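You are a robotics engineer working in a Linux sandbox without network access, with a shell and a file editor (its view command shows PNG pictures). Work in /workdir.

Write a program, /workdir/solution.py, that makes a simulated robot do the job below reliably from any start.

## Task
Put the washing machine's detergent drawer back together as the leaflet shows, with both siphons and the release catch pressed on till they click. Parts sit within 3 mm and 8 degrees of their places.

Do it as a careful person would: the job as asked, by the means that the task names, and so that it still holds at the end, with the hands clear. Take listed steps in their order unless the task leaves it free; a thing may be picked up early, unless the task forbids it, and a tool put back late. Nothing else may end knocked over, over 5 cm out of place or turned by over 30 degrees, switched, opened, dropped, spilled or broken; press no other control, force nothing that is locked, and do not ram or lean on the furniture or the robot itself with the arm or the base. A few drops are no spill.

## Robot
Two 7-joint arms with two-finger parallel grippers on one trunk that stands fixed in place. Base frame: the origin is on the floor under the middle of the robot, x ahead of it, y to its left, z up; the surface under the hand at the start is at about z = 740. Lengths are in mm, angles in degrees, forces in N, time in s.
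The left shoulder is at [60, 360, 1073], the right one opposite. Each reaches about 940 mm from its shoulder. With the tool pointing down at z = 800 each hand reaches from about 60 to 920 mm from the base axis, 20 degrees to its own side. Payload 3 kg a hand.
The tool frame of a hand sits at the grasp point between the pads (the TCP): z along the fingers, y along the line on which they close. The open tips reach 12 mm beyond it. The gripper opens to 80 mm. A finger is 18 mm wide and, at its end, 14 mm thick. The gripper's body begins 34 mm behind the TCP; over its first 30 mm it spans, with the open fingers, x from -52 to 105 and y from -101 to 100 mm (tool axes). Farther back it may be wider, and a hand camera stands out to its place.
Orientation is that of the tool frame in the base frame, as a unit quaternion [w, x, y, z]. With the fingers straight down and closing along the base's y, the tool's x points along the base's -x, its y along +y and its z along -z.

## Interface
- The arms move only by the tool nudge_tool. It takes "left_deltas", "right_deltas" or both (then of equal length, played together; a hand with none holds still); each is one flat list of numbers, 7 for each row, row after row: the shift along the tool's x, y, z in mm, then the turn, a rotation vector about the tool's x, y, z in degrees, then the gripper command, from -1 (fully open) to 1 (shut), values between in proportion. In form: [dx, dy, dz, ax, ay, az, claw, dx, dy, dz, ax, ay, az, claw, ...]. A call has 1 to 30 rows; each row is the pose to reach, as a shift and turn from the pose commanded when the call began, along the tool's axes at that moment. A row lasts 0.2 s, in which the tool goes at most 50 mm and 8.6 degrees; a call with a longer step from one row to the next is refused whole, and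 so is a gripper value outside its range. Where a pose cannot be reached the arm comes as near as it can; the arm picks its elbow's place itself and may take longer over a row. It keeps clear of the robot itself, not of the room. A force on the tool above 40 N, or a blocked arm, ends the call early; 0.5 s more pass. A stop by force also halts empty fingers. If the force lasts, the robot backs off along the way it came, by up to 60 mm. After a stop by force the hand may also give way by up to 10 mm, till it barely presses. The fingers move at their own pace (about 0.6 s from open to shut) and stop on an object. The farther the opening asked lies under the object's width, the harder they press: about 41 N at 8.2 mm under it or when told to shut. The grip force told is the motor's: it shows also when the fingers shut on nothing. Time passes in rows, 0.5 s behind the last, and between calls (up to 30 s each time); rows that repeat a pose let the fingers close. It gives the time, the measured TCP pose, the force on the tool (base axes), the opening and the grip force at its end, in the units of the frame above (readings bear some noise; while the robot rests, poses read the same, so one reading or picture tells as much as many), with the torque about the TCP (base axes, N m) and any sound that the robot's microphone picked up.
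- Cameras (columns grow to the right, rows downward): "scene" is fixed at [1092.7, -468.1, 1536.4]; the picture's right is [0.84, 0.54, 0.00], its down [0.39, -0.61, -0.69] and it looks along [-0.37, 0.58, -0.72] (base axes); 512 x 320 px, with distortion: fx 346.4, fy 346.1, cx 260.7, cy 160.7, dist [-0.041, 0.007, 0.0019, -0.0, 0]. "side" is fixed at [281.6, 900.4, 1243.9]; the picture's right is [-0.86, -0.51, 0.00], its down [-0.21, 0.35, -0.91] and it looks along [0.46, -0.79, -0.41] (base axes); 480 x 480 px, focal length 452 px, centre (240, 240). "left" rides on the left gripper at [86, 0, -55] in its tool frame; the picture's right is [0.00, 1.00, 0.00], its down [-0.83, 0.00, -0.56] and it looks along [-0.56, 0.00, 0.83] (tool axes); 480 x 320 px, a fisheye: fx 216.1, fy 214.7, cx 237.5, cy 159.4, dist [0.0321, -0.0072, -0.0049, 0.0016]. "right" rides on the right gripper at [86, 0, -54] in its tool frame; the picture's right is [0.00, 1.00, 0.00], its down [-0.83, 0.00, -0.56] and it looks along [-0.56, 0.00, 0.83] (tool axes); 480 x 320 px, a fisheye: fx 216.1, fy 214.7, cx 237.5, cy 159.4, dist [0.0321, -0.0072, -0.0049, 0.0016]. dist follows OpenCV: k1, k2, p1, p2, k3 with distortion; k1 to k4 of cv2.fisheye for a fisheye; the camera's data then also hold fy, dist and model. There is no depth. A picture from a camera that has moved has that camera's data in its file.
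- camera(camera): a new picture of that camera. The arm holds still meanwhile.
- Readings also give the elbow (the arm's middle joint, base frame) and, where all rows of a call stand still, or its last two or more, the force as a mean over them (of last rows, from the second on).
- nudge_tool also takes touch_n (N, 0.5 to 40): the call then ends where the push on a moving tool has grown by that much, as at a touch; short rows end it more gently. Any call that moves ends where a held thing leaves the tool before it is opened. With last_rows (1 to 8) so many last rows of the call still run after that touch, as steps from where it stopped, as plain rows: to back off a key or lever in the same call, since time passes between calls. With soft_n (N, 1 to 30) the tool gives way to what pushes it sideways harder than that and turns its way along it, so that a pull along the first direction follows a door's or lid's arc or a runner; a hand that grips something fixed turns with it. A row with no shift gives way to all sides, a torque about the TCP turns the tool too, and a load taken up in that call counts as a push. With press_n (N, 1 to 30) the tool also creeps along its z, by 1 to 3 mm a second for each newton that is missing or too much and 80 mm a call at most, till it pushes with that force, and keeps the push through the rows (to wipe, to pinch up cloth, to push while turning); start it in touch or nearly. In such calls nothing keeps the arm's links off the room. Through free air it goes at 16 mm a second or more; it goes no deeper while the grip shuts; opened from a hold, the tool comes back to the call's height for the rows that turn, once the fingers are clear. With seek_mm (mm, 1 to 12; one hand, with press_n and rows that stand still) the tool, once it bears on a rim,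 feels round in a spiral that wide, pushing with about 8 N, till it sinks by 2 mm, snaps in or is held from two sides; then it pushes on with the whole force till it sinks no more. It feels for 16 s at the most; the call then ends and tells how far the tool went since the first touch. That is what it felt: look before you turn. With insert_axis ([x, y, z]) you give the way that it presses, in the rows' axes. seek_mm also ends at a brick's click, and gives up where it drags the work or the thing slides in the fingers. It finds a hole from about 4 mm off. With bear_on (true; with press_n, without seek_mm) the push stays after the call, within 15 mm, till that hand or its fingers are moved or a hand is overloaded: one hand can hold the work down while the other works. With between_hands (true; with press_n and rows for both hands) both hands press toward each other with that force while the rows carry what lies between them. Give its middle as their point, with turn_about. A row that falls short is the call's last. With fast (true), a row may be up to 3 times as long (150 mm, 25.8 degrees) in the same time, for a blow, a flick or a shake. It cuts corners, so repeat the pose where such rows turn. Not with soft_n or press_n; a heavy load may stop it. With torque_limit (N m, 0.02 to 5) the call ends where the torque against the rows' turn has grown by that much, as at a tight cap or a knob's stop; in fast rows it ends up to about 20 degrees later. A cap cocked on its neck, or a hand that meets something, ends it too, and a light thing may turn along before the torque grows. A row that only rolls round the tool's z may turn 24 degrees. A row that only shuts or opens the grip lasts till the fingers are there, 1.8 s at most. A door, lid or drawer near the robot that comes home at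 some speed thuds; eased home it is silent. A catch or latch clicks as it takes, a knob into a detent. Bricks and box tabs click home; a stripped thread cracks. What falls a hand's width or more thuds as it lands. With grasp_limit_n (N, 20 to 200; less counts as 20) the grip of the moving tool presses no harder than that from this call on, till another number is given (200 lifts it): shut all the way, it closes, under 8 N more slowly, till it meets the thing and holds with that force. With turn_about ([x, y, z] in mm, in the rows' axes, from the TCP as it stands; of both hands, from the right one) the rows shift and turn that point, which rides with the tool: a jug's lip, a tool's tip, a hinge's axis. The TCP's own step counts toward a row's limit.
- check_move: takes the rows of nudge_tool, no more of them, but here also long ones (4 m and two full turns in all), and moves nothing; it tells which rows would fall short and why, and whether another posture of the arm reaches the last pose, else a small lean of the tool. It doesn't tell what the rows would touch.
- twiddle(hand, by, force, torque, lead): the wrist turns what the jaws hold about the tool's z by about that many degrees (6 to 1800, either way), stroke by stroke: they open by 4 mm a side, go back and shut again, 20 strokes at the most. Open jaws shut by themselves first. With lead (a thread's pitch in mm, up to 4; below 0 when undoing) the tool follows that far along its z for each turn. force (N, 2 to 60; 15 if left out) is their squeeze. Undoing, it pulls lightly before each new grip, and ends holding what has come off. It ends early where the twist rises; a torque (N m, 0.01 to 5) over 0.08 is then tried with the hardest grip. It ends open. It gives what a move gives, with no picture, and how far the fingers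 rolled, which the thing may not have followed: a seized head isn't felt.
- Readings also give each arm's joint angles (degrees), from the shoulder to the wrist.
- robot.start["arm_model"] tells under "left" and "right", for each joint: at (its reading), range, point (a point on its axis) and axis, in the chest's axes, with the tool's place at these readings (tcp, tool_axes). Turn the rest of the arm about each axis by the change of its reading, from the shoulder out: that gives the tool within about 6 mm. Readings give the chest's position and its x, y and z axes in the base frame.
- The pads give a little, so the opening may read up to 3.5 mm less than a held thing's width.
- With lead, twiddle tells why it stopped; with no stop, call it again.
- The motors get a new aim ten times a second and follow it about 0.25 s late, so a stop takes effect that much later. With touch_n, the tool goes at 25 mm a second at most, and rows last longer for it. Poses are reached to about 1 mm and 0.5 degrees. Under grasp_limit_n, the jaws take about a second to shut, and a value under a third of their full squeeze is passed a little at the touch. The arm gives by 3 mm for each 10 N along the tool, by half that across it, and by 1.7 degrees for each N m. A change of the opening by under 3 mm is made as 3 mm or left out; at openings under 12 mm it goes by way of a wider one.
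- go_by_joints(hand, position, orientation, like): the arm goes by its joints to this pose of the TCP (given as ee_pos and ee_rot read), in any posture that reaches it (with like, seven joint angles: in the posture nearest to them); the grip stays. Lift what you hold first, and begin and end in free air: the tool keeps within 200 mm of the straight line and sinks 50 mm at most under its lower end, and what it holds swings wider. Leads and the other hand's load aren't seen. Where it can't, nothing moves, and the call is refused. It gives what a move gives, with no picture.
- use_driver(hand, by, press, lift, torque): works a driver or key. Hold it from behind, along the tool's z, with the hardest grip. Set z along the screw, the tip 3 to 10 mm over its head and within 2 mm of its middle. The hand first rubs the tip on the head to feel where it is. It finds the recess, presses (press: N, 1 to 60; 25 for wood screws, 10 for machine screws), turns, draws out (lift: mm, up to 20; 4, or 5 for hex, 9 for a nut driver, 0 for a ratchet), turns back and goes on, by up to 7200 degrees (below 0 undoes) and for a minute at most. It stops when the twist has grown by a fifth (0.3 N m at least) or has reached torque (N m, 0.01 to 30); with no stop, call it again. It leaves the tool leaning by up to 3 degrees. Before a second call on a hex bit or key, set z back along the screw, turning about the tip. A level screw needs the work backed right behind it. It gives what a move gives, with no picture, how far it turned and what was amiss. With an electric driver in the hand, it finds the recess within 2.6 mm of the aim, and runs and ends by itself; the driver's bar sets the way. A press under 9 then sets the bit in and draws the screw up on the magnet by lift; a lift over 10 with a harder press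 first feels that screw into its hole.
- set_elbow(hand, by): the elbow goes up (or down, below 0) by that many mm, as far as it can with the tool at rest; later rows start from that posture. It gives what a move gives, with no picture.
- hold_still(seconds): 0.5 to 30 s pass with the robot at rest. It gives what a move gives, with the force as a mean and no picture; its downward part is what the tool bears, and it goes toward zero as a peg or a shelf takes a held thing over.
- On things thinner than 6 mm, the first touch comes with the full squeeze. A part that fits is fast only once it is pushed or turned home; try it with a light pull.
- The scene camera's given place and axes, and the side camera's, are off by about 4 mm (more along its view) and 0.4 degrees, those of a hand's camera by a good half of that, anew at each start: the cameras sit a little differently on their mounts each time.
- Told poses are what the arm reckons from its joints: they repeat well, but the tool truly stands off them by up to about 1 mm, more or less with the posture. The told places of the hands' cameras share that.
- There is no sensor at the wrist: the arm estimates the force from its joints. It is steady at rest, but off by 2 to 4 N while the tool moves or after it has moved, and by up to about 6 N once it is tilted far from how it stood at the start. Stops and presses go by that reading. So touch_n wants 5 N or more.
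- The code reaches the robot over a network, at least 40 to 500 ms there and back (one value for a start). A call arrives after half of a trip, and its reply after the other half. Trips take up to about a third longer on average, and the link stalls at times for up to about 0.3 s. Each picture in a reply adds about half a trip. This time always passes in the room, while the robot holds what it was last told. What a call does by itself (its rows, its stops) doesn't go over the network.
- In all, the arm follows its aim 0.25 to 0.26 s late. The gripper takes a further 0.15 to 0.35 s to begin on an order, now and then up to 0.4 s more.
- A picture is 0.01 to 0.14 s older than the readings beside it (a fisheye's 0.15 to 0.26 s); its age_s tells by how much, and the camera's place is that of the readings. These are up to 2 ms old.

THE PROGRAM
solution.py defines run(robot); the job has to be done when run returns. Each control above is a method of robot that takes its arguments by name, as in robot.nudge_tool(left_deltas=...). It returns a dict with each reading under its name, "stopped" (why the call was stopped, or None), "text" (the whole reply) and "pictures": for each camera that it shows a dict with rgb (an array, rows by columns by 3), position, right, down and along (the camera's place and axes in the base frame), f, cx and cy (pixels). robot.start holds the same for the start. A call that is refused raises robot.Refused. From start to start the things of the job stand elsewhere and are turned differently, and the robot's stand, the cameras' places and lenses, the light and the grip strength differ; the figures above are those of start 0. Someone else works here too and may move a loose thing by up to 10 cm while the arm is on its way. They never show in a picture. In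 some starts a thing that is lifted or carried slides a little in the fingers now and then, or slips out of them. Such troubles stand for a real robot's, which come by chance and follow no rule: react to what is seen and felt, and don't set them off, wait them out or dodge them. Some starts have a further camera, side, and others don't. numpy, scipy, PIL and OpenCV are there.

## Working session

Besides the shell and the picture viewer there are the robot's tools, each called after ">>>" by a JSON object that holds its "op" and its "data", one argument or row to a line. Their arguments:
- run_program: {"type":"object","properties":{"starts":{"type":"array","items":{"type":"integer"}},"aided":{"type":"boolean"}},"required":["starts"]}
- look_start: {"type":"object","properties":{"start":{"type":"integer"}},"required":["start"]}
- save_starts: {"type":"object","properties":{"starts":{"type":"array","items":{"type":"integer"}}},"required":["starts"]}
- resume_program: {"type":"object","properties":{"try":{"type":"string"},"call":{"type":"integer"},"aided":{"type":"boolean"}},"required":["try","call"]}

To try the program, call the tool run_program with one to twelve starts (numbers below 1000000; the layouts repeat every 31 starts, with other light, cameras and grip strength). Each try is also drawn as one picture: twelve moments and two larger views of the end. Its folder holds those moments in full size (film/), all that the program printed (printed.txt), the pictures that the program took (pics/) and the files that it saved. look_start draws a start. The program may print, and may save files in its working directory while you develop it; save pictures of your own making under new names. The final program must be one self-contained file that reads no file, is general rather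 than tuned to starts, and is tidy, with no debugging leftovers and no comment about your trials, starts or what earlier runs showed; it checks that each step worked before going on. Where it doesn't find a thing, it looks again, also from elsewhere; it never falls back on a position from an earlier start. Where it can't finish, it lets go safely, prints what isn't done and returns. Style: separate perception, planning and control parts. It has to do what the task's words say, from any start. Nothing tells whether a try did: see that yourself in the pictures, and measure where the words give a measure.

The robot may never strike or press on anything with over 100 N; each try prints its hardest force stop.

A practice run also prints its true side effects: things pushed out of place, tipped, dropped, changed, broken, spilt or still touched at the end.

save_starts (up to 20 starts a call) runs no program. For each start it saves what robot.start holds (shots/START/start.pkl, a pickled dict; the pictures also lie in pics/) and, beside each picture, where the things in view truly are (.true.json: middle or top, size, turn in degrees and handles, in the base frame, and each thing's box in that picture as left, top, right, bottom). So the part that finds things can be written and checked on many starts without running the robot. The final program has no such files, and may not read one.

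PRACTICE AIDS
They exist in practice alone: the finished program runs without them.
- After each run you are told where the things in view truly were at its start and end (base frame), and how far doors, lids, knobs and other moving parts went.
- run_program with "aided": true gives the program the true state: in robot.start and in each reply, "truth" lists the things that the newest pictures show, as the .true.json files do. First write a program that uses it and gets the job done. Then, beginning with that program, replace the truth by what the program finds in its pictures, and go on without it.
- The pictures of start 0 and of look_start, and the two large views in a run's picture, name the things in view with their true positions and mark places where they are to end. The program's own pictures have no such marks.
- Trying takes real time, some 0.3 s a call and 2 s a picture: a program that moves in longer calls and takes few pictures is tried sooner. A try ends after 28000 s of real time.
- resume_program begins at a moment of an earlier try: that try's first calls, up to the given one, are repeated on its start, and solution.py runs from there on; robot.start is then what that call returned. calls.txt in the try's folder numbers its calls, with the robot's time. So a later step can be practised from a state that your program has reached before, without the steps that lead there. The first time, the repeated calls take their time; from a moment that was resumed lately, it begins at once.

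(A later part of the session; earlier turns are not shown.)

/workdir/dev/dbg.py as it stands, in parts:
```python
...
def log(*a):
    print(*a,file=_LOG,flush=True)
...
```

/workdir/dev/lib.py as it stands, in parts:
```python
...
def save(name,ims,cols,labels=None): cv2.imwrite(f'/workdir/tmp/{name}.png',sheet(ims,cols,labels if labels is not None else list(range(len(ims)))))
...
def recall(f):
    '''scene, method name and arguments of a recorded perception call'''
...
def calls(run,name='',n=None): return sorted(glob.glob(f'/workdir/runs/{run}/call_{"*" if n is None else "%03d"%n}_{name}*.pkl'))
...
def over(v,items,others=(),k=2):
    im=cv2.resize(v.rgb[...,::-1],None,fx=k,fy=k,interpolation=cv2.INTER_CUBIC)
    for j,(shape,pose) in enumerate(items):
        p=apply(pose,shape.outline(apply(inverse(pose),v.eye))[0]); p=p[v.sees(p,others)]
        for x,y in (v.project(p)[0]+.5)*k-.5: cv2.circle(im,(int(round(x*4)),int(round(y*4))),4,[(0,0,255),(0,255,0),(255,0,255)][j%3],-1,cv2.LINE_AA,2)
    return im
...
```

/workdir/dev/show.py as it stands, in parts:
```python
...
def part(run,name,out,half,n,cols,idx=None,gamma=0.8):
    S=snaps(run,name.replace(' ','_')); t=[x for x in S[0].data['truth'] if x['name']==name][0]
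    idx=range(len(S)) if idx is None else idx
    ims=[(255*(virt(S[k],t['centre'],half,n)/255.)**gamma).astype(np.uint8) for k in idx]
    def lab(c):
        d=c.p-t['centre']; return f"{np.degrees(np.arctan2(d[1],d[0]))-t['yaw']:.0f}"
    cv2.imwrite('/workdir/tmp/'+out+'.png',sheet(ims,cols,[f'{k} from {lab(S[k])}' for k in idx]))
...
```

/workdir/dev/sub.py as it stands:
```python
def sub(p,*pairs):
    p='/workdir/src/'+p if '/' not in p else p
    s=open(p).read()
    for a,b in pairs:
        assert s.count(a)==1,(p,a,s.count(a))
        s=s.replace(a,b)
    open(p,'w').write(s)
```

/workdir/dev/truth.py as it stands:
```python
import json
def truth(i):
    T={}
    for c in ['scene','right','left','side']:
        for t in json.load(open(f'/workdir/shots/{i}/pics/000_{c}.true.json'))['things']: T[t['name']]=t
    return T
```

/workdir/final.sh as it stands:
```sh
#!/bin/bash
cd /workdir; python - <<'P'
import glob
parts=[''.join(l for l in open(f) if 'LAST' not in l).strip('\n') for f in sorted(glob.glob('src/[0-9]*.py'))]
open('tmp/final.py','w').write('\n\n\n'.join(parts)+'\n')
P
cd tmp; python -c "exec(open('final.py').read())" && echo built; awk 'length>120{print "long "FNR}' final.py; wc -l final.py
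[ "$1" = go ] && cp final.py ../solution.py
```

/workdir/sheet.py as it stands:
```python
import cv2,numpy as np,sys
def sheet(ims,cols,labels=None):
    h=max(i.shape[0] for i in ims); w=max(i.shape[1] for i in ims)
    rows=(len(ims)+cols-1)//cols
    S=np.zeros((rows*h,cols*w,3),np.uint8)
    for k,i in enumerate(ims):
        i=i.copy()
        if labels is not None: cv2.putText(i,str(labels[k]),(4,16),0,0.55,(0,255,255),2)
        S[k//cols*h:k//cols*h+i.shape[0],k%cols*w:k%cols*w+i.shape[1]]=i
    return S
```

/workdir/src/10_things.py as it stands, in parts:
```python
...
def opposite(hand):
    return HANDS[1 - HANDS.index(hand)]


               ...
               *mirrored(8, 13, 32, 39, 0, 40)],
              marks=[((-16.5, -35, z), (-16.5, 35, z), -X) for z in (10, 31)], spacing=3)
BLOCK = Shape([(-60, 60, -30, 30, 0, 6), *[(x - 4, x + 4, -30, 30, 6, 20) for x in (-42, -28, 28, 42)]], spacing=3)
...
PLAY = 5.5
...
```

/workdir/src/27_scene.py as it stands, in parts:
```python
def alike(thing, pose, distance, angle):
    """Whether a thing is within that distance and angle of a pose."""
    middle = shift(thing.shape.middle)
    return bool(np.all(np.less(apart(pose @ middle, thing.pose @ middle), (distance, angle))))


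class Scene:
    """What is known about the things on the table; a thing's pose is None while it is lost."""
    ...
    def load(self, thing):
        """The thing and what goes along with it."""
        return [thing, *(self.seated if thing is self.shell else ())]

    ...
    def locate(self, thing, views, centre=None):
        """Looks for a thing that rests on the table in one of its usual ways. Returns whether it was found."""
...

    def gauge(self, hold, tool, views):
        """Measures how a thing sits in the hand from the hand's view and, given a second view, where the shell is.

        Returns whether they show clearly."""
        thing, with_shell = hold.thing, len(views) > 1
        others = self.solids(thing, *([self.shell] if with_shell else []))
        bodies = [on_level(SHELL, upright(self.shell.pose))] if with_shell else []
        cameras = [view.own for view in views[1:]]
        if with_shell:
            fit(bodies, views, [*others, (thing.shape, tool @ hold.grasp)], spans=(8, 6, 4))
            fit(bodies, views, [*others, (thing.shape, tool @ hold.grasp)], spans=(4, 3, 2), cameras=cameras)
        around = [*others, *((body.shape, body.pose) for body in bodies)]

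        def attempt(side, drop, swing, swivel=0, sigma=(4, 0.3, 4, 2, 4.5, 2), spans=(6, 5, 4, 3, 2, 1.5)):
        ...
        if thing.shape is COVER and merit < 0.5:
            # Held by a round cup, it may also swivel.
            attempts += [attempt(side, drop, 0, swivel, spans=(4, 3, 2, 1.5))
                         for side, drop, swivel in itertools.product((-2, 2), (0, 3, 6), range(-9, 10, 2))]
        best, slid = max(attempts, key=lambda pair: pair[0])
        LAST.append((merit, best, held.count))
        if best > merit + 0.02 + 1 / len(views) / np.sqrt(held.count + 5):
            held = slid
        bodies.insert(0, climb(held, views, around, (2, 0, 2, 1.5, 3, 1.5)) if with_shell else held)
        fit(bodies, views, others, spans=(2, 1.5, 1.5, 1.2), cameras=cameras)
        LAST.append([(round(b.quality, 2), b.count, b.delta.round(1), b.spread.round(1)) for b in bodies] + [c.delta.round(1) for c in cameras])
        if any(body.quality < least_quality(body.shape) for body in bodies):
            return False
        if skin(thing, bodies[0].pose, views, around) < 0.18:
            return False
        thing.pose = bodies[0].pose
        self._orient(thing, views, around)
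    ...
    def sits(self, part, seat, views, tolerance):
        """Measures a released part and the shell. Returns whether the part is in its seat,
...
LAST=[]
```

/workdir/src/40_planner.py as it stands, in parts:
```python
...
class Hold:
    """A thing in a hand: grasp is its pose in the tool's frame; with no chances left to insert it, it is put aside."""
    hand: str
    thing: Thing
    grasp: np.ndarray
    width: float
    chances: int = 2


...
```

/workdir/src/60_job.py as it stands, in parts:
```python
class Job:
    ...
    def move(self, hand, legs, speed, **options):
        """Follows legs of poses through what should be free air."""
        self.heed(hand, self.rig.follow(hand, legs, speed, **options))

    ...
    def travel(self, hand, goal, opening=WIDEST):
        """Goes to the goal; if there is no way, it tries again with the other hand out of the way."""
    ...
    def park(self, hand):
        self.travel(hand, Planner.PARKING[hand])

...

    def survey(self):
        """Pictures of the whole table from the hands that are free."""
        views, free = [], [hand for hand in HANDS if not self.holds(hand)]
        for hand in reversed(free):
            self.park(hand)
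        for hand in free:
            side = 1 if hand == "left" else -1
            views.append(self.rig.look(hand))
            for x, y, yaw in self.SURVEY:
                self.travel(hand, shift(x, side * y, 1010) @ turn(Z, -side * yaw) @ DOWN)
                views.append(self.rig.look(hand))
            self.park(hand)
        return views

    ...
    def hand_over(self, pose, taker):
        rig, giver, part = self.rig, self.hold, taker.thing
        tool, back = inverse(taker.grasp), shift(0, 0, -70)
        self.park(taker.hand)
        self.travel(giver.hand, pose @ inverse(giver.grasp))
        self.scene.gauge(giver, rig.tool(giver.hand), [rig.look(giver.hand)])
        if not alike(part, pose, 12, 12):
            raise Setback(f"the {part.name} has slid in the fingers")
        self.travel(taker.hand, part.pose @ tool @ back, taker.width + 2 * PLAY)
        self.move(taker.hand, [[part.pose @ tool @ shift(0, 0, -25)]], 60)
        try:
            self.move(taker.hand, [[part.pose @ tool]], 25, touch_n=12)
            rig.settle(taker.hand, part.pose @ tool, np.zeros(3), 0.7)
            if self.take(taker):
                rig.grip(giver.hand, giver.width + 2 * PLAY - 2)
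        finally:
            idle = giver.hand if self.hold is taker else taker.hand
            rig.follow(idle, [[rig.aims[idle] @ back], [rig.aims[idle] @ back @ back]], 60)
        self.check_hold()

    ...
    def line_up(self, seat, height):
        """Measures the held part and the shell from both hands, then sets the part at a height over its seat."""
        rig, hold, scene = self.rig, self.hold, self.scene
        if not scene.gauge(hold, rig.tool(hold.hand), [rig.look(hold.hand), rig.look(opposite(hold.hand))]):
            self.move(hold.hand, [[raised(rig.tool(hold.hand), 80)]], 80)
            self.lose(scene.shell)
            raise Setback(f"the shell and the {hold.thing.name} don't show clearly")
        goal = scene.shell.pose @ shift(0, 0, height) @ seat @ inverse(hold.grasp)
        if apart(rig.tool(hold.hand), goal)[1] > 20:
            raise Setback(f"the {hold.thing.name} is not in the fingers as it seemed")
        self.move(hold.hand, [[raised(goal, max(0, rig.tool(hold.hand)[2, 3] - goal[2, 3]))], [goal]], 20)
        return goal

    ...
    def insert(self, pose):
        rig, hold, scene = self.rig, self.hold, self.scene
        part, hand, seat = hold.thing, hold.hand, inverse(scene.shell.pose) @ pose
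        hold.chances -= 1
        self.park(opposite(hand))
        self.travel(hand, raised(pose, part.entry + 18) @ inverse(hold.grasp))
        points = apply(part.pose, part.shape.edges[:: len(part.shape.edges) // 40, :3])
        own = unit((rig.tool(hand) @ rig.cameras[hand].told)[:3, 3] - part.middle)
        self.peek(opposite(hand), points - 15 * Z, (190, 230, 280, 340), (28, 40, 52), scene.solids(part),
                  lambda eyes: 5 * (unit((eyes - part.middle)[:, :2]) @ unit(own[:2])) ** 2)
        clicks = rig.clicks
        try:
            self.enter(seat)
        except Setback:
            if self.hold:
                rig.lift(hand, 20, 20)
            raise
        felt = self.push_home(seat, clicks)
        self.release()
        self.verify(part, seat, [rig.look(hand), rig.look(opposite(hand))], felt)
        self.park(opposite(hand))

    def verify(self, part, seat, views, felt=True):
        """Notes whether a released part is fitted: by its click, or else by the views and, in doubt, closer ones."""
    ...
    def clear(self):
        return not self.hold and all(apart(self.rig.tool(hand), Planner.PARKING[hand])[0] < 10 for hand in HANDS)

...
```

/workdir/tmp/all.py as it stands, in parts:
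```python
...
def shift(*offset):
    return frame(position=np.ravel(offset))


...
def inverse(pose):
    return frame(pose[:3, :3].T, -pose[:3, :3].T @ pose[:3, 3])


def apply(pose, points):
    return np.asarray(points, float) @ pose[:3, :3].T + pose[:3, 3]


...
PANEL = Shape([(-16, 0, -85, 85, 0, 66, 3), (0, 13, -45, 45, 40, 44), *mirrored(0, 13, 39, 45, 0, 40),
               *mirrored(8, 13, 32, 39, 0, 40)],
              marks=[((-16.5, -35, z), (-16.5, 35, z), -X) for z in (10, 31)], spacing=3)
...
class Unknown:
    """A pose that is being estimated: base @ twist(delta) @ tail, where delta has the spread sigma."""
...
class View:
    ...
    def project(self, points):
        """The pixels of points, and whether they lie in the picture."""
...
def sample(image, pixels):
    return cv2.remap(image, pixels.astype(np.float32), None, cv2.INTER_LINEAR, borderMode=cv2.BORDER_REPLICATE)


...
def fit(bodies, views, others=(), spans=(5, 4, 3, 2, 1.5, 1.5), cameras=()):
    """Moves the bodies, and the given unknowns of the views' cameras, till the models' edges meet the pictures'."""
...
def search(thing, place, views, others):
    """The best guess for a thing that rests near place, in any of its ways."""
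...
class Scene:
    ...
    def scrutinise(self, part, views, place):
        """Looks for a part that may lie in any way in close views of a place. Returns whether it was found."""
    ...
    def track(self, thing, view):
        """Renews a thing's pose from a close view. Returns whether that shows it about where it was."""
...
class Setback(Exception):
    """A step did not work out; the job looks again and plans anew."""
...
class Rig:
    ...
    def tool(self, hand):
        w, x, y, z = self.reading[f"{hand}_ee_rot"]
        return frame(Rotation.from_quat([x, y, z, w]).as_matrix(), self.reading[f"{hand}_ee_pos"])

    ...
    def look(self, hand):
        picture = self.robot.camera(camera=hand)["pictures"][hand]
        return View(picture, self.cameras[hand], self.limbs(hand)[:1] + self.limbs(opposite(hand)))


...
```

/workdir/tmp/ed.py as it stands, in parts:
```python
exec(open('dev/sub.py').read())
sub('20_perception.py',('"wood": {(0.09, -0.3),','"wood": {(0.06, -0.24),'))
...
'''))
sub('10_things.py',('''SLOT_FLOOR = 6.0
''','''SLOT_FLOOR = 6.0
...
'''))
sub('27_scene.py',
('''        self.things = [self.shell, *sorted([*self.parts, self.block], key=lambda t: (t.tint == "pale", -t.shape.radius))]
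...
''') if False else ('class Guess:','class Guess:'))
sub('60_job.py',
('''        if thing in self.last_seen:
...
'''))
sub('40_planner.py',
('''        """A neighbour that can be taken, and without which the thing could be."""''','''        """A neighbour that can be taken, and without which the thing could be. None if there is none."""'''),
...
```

View /workdir/tmp/cv.png

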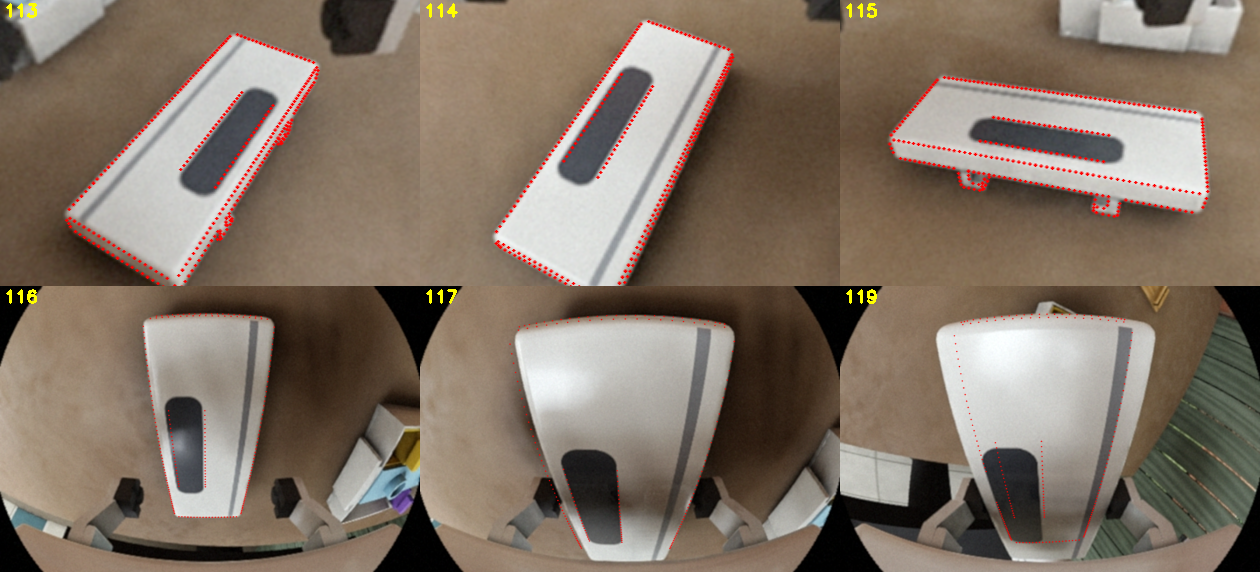

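```bash
cd /workdir && cat mk.sh; cat dev/skew.py; cat dev/drop.py; python - <<'P'
import re,glob,collections
R=collections.Counter()
for f in sorted(glob.glob('/workdir/runs/01[5-9]*/log.txt')+glob.glob('/workdir/runs/02*/log.txt')):
    L=[l for l in open(f) if not l.startswith('  [')]
    for i,l in enumerate(L):
        m=re.match(r'== hand_over .*Hold\(\w+ (.*?) w([\d.]+)\)',l)
        if m:
            nxt=[k for k in L[i+1:i+6] if k.startswith(('!! SETBACK','-- choose_way'))]
            R[m[1],re.search(r' w(\d+)',L[i-1])[1],m[2],nxt[0][:40].strip() if nxt else '']+=1
for k,v in sorted(R.items()): print(k,v)
P
```

```text
#!/bin/bash
cd /workdir; cat src/[0-9]*.py dev/dbg.py dev/hooks.py > solution.py
if [ -n "$1" ]; then echo "DROP='$1'; SEED=${2:-0}" >> solution.py; cat dev/drop.py >> solution.py; fi
cd tmp; python -c "exec(open('../solution.py').read())" && echo built

# ---- forced skews for testing ----
_cg=Planner.choose_grasp; _SK=set(); _RS=np.random.default_rng()
def _cg2(self,thing):
    if thing.name in ('blue siphon','green siphon','release catch','basket','gate') and thing.name not in _SK:
        _SK.add(thing.name)
        lean,slew=[(0,24),(0,-24),(0,36),(0,-36),(22,0),(0,12),(0,-24),(0,24)][_RS.integers(8)]
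        self.SKEWS=[(0,0,lean,slew)]; r=_cg(self,thing); del self.SKEWS
        if r: log('## SKEW',thing.name,lean,slew); return r
    return _cg(self,thing)
Planner.choose_grasp=_cg2

# ---- drops for testing the recovery ----
_reach=Job.reach; _DROPPED=set(); _RNG=None
def _reach2(self,hand,goal,opening=WIDEST):
    global _RNG
    rig,hold=self.rig,self.hold
    if _RNG is None: _RNG=np.random.default_rng(int(abs(rig.robot.start['pictures']['left']['rgb'].astype(int).sum()))+SEED)
    if hold and hold.hand==hand and hold.thing.name not in _DROPPED and hold.thing.name in DROP:
        _DROPPED.add(hold.thing.name)
        r=next(self.planner.routes(hand,goal,0,hold),None)
        if r:
            path=r[0]; u=_RNG.random(); k=0 if u<0.4 else int(len(path)*(u-0.4)/0.6*(1 if u>0.8 else 0.5))
            if k==0: self.move(hand,[[raised(rig.tool(hand),_RNG.uniform(50,100))]],160)
            else: self.move(hand,[path[:1],path[1:k+1]],160)
            log('## DROP',hold.thing.name,_fmt(hold.thing.pose))
            rig.asked[hand]=hold.width+6
            rig.follow(hand,[[shift(*_RNG.normal(0,25,2),10)@rig.aims[hand]]],50)
            rig.grip(hand,hold.width+30); rig.grip(hand,0); self.check_hold()
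    return _reach(self,hand,goal,opening)
Job.reach=_reach2
_persist=Job.persist
def _persist2(self,step,done,attempts=9):
    thing=self.scene.due
    if _persist(self,step,done,attempts) or attempts!=9: return done()
    log('## GAVE UP',thing.name); print('GAVE UP',thing.name,self.trouble)
    _persist(self,self.withdraw,self.clear,2)
    self.scene.parts=[p for p in self.scene.parts if p is not thing]; self.last_seen.pop(thing,0)
    return True
Job.persist=_persist2
('basket', '44', '12.0', '-- choose_way (Hold(left basket w12.0))') 1
('blue siphon', '19', '19', '-- choose_way (Hold(right blue siphon w1') 2
('cover', '52', '31', '-- choose_way (Hold(right cover w31)) ->') 1
('front panel', '13', '16', '-- choose_way (Hold(right front panel w1') 3
('front panel', '66', '16', '-- choose_way (Hold(right front panel w1') 2
('front panel', '66', '18', '') 1
('front panel', '66', '18', '!! SETBACK the front panel has slid in t') 1
('front panel', '66', '18', '!! SETBACK the right hand was stopped: s') 9
('front panel', '66', '18', '-- choose_way (Hold(right front panel w1') 1
('gate', '4', '12', '') 1
('release catch', '16', '26', '-- choose_way (Hold(right release catch') 1
('release catch', '26', '26', '') 1
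('release catch', '26', '26', '!! SETBACK the release catch has slid in') 1
('release catch', '38', '26', '-- choose_way (Hold(left release catch w') 2
('release catch', '38', '26', '-- choose_way (Hold(right release catch') 1
('sieve', '4', '12', '-- choose_way (Hold(left sieve w12)) ->') 1
('sieve', '45', '12', '') 1
('sieve', '45', '12', '-- choose_way (Hold(left sieve w12)) ->') 5
('sieve', '45', '12', '-- choose_way (Hold(right sieve w12)) ->') 1
('sieve', '45', '32', '') 1
('sieve', '45', '32', '-- choose_way (Hold(right sieve w32)) ->') 1
```

```bash
cd /workdir && cat > dev/t71.py <<'P'
exec(open('/workdir/dev/lib.py').read())
run='025_start238'
f=calls(run,'scrutinise',115)[0]; sc,name,a=recall(f); sc.scrutinise(*a); p=a[0]
f=calls(run,'track',116)[0]; sc,name,a=recall(f); sc.track(*a); v=a[1]; P=a[0].pose
zs=np.arange(-3,70,0.5)
for y in (-50,0):
    pts=apply(P,np.c_[np.full(len(zs),-16),np.full(len(zs),y),zs]); Lh=sample(v.lab,v.project(pts[None])[0])[0][:,0]
    g=np.gradient(Lh); print(y,[(zs[k],round(float(g[k]),1)) for k in range(1,len(zs)-1) if abs(g[k])>2.5 and abs(g[k])>=abs(g[k-1]) and abs(g[k])>abs(g[k+1])])
f=calls(run,'gauge',118)[0]; sc,name,a=recall(f); hold,tool,V=a
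ims=[over(V[0],[(PANEL,tool@hold.grasp)])]
b=Unknown(tool,(1,0.3,1,0.5,1.5,0.5),hold.grasp,PANEL); fit([b],V,[],(3.5,3,2,1.5)); print(b.quality,b.count,b.delta); ims.append(over(V[0],[(PANEL,b.pose)]))
save('cv',[i[:,160:800] for i in ims],2)
P
python dev/t71.py | sed 's/np.float64//g'
```

```text
-50 [((1.0), 9.4), ((53.0), -6.4), ((56.5), 6.2), ((65.0), -8.4)]
0 [((0.5), 10.2), ((8.0), -9.7), ((29.5), 15.4), ((53.0), -9.0), ((57.0), 7.0), ((65.0), -12.3)]
0.3390780374035095 169 [ 0.03  0.02  0.46 -0.09  0.29  0.26]
```

View /workdir/tmp/cv.png

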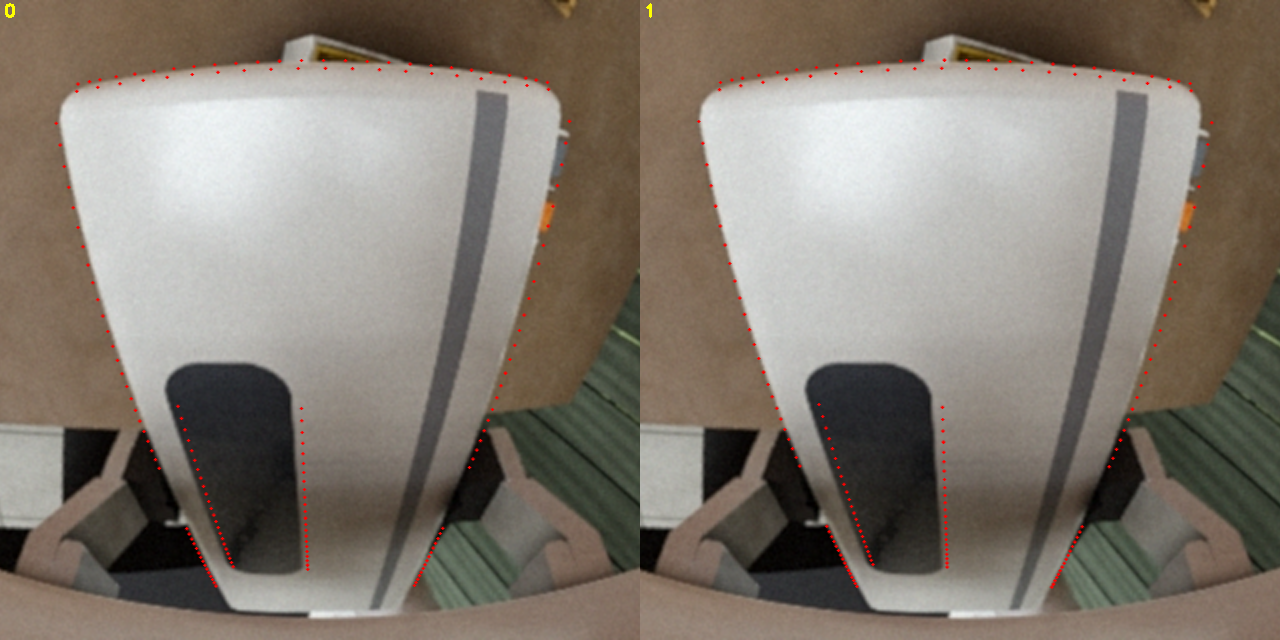

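```bash
cd /workdir && cat > dev/t72.py <<'P'
exec(open('/workdir/dev/lib.py').read())
from multiprocessing import Pool
def one(f):
    sc,name,a=recall(f); LAST.clear()
    if name=='track':
        r=sc.track(*a); return name,r,[g for g in LAST if isinstance(g,Guess)][0].edges,a[0].pose
    if name=='locate':
        r=sc.locate(*a); return name,r,max([g.edges for g in LAST if isinstance(g,Guess)]+[0]),a[0].pose
    if name=='gauge':
        r=sc.gauge(*a[:3],*([len(a[2])>1] if 'with_shell' in Scene.gauge.__code__.co_varnames[:5] else [])); return name+str(len(a[2])),r,LAST[-1][0][0],a[0].thing.pose
    r=sc.sits(*a); return name,r,[x for x in LAST if isinstance(x,list)][1][0][0],a[0].pose
def mine(f):
    c=pickle.load(open(f,'rb')); return 'front panel' in c['args'][0][1:3]
fs=[f for n in ('track','locate','gauge','sits') for f in calls('025_*',n) if mine(f)]
with Pool(2) as p: R=p.map(one,fs,2)
if sys.argv[1]=='old': pickle.dump(R,open('/workdir/tmp/t72.pkl','wb'))
else:
    O=pickle.load(open('/workdir/tmp/t72.pkl','rb'))
    for n in sorted({r[0] for r in R}):
        k=[i for i,r in enumerate(R) if r[0]==n]
        print(n,len(k),'old',np.percentile([O[i][2] for i in k],[0,50,100]),'new',np.percentile([R[i][2] for i in k],[0,50,100]))
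        for i in k:
            d=np.linalg.norm(apply(O[i][3],PANEL.corners)-apply(R[i][3],PANEL.corners),axis=1).max() if O[i][3] is not None and R[i][3] is not None else -1
            if O[i][1]!=R[i][1] or d>2.5 or d<0: print('   ',fs[i][14:36],O[i][1],R[i][1],round(O[i][2],2),round(R[i][2],2),round(d,1))
P
timeout 280 python dev/t72.py old
python - <<'P'
exec(open('dev/sub.py').read())
sub('10_things.py',('''              marks=[((-16.5, -35, z), (-16.5, 35, z), -X) for z in (10, 31)], spacing=3)''',
'''              marks=[((-16.2, -y, z), (-16.2, y, z), -X) for y, z in ((33, 8), (33, 29.8), (78, 53), (78, 57))],
              spacing=3)'''))
sub('27_scene.py',('''    def gauge(self, hold, tool, views):
        """Measures how a thing sits in the hand from the hand's view and, given a second view, where the shell is.

        Returns whether they show clearly."""
        thing, with_shell = hold.thing, len(views) > 1
''','''    def gauge(self, hold, tool, views, with_shell=False):
        """Measures how a thing sits in the hand and, if asked, where the shell is; the hand's own view comes first.

        Returns whether they show clearly."""
        thing = hold.thing
'''),('''(2, 0, 2, 1.5, 3, 1.5)) if with_shell else held)''','''(2, 0, 2, 1.5, 3, 1.5)) if cameras else held)'''))
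sub('60_job.py',('''        if not scene.gauge(hold, rig.tool(hold.hand), [rig.look(hold.hand), rig.look(opposite(hold.hand))]):
''','''        if not scene.gauge(hold, rig.tool(hold.hand), self.both_views(hold.hand), with_shell=True):
'''),
('''        self.verify(part, seat, [rig.look(hand), rig.look(opposite(hand))], felt)
''','''        self.verify(part, seat, self.both_views(hand), felt)
'''),
('''    def survey(self):''','''    def both_views(self, hand):
        return [self.rig.look(hand), self.rig.look(opposite(hand))]

    def survey(self):'''),
('''        self.park(taker.hand)
        self.travel(giver.hand, pose @ inverse(giver.grasp))
        self.scene.gauge(giver, rig.tool(giver.hand), [rig.look(giver.hand)])
        if not alike(part, pose, 12, 12):
            raise Setback(f"the {part.name} has slid in the fingers")
        self.travel(taker.hand, part.pose @ tool @ back, taker.width + 2 * PLAY)
        self.move(taker.hand, [[part.pose @ tool @ shift(0, 0, -25)]], 60)
        try:
''','''        giver.chances -= 1
        self.park(taker.hand)
        self.travel(giver.hand, pose @ inverse(giver.grasp))
        self.travel(taker.hand, part.pose @ tool @ back, taker.width + 2 * PLAY)
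        try:
            self.scene.gauge(giver, rig.tool(giver.hand), self.both_views(giver.hand))
            if not alike(part, pose, 15, 15):
                raise Setback(f"the {part.name} has slid in the fingers")
            self.move(taker.hand, [[part.pose @ tool @ back], [part.pose @ tool @ shift(0, 0, -25)]], 60)
'''))
sub('40_planner.py',('''with no chances left to insert it, it is put aside."""''','''with no chances left to pass it on, it is put aside."""'''))
P
timeout 280 python dev/t72.py new | sed 's/np.float64//g'; ./final.sh
```

```text
built
2153 final.pymultiprocessing.pool.RemoteTraceback: 
"""
Traceback (most recent call last):
  File "/workdir/dev/t72.py", line 10, in one
    r=sc.gauge(*a[:3],*([len(a[2])>1] if 'with_shell' in Scene.gauge.__code__.co_varnames[:5] else [])); return name+str(len(a[2])),r,LAST[-1][0][0],a[0].thing.pose
TypeError: Scene.gauge() takes 4 positional arguments but 5 were given
"""

The above exception was the direct cause of the following exception:

Traceback (most recent call last):
  File "/workdir/dev/t72.py", line 15, in <module>
    with Pool(2) as p: R=p.map(one,fs,2)
                         ~~~~~^^^^^^^^^^
TypeError: Scene.gauge() takes 4 positional arguments but 5 were given
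Traceback (most recent call last):
  File "/workdir/dev/t72.py", line 18, in <module>
    O=pickle.load(open('/workdir/tmp/t72.pkl','rb'))
                  ~~~~^^^^^^^^^^^^^^^^^^^^^^^^^^^^^
FileNotFoundError: [Errno 2] No such file or directory: '/workdir/tmp/t72.pkl'
```

```bash
cd /workdir && ls && cat mk.sh final.sh && wc -l src/*.py && cat dev/drop.py && ls runs | tail -30
```

```text
dev
final.sh
lg
mk.sh
pics
runs
sb
sheet.py
shots
solution.py
src
src_bak_ctx5
src_bak_ctx6
src_bak_ctx7
start0
tmp
up.py
#!/bin/bash
cd /workdir; cat src/[0-9]*.py dev/dbg.py dev/hooks.py > solution.py
if [ -n "$1" ]; then echo "DROP='$1'; SEED=${2:-0}" >> solution.py; cat dev/drop.py >> solution.py; fi
cd tmp; python -c "exec(open('../solution.py').read())" && echo built
#!/bin/bash
cd /workdir; python - <<'P'
import glob
parts=[''.join(l for l in open(f) if 'LAST' not in l).strip('\n') for f in sorted(glob.glob('src/[0-9]*.py'))]
open('tmp/final.py','w').write('\n\n\n'.join(parts)+'\n')
P
cd tmp; python -c "exec(open('final.py').read())" && echo built; awk 'length>120{print "long "FNR}' final.py; wc -l final.py
[ "$1" = go ] && cp final.py ../solution.py
   253 src/00_geometry.py
   172 src/10_things.py
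   206 src/20_perception.py
   257 src/25_search.py
   230 src/27_scene.py
    91 src/30_kinematics.py
   406 src/40_planner.py
   113 src/50_rig.py
   438 src/60_job.py
  2166 total

# ---- drops for testing the recovery ----
_reach=Job.reach; _DROPPED=set(); _RNG=None
def _reach2(self,hand,goal,opening=WIDEST):
    global _RNG
    rig,hold=self.rig,self.hold
    if _RNG is None: _RNG=np.random.default_rng(int(abs(rig.robot.start['pictures']['left']['rgb'].astype(int).sum()))+SEED)
    if hold and hold.hand==hand and hold.thing.name not in _DROPPED and hold.thing.name in DROP:
        _DROPPED.add(hold.thing.name)
        r=next(self.planner.routes(hand,goal,0,hold),None)
        if r:
            path=r[0]; u=_RNG.random(); k=0 if u<0.4 else int(len(path)*(u-0.4)/0.6*(1 if u>0.8 else 0.5))
            if k==0: self.move(hand,[[raised(rig.tool(hand),_RNG.uniform(50,100))]],160)
            else: self.move(hand,[path[:1],path[1:k+1]],160)
            log('## DROP',hold.thing.name,_fmt(hold.thing.pose))
            rig.asked[hand]=hold.width+6
            rig.follow(hand,[[shift(*_RNG.normal(0,25,2),10)@rig.aims[hand]]],50)
            rig.grip(hand,hold.width+30); rig.grip(hand,0); self.check_hold()
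    return _reach(self,hand,goal,opening)
Job.reach=_reach2
_persist=Job.persist
def _persist2(self,step,done,attempts=9):
    thing=self.scene.due
    if _persist(self,step,done,attempts) or attempts!=9: return done()
    log('## GAVE UP',thing.name); print('GAVE UP',thing.name,self.trouble)
    _persist(self,self.withdraw,self.clear,2)
    self.scene.parts=[p for p in self.scene.parts if p is not thing]; self.last_seen.pop(thing,0)
    return True
Job.persist=_persist2
023_start217
023_start218
023_start219
023_start220
023_start221
023_start222
024_start223
024_start224
024_start225
024_start226
024_start227
024_start228
024_start229
024_start230
024_start231
024_start234
024_start265
024_start296
025_start232
025_start233
025_start235
025_start236
025_start237
025_start238
025_start239
025_start240
025_start241
025_start242
025_start243
025_start296
```

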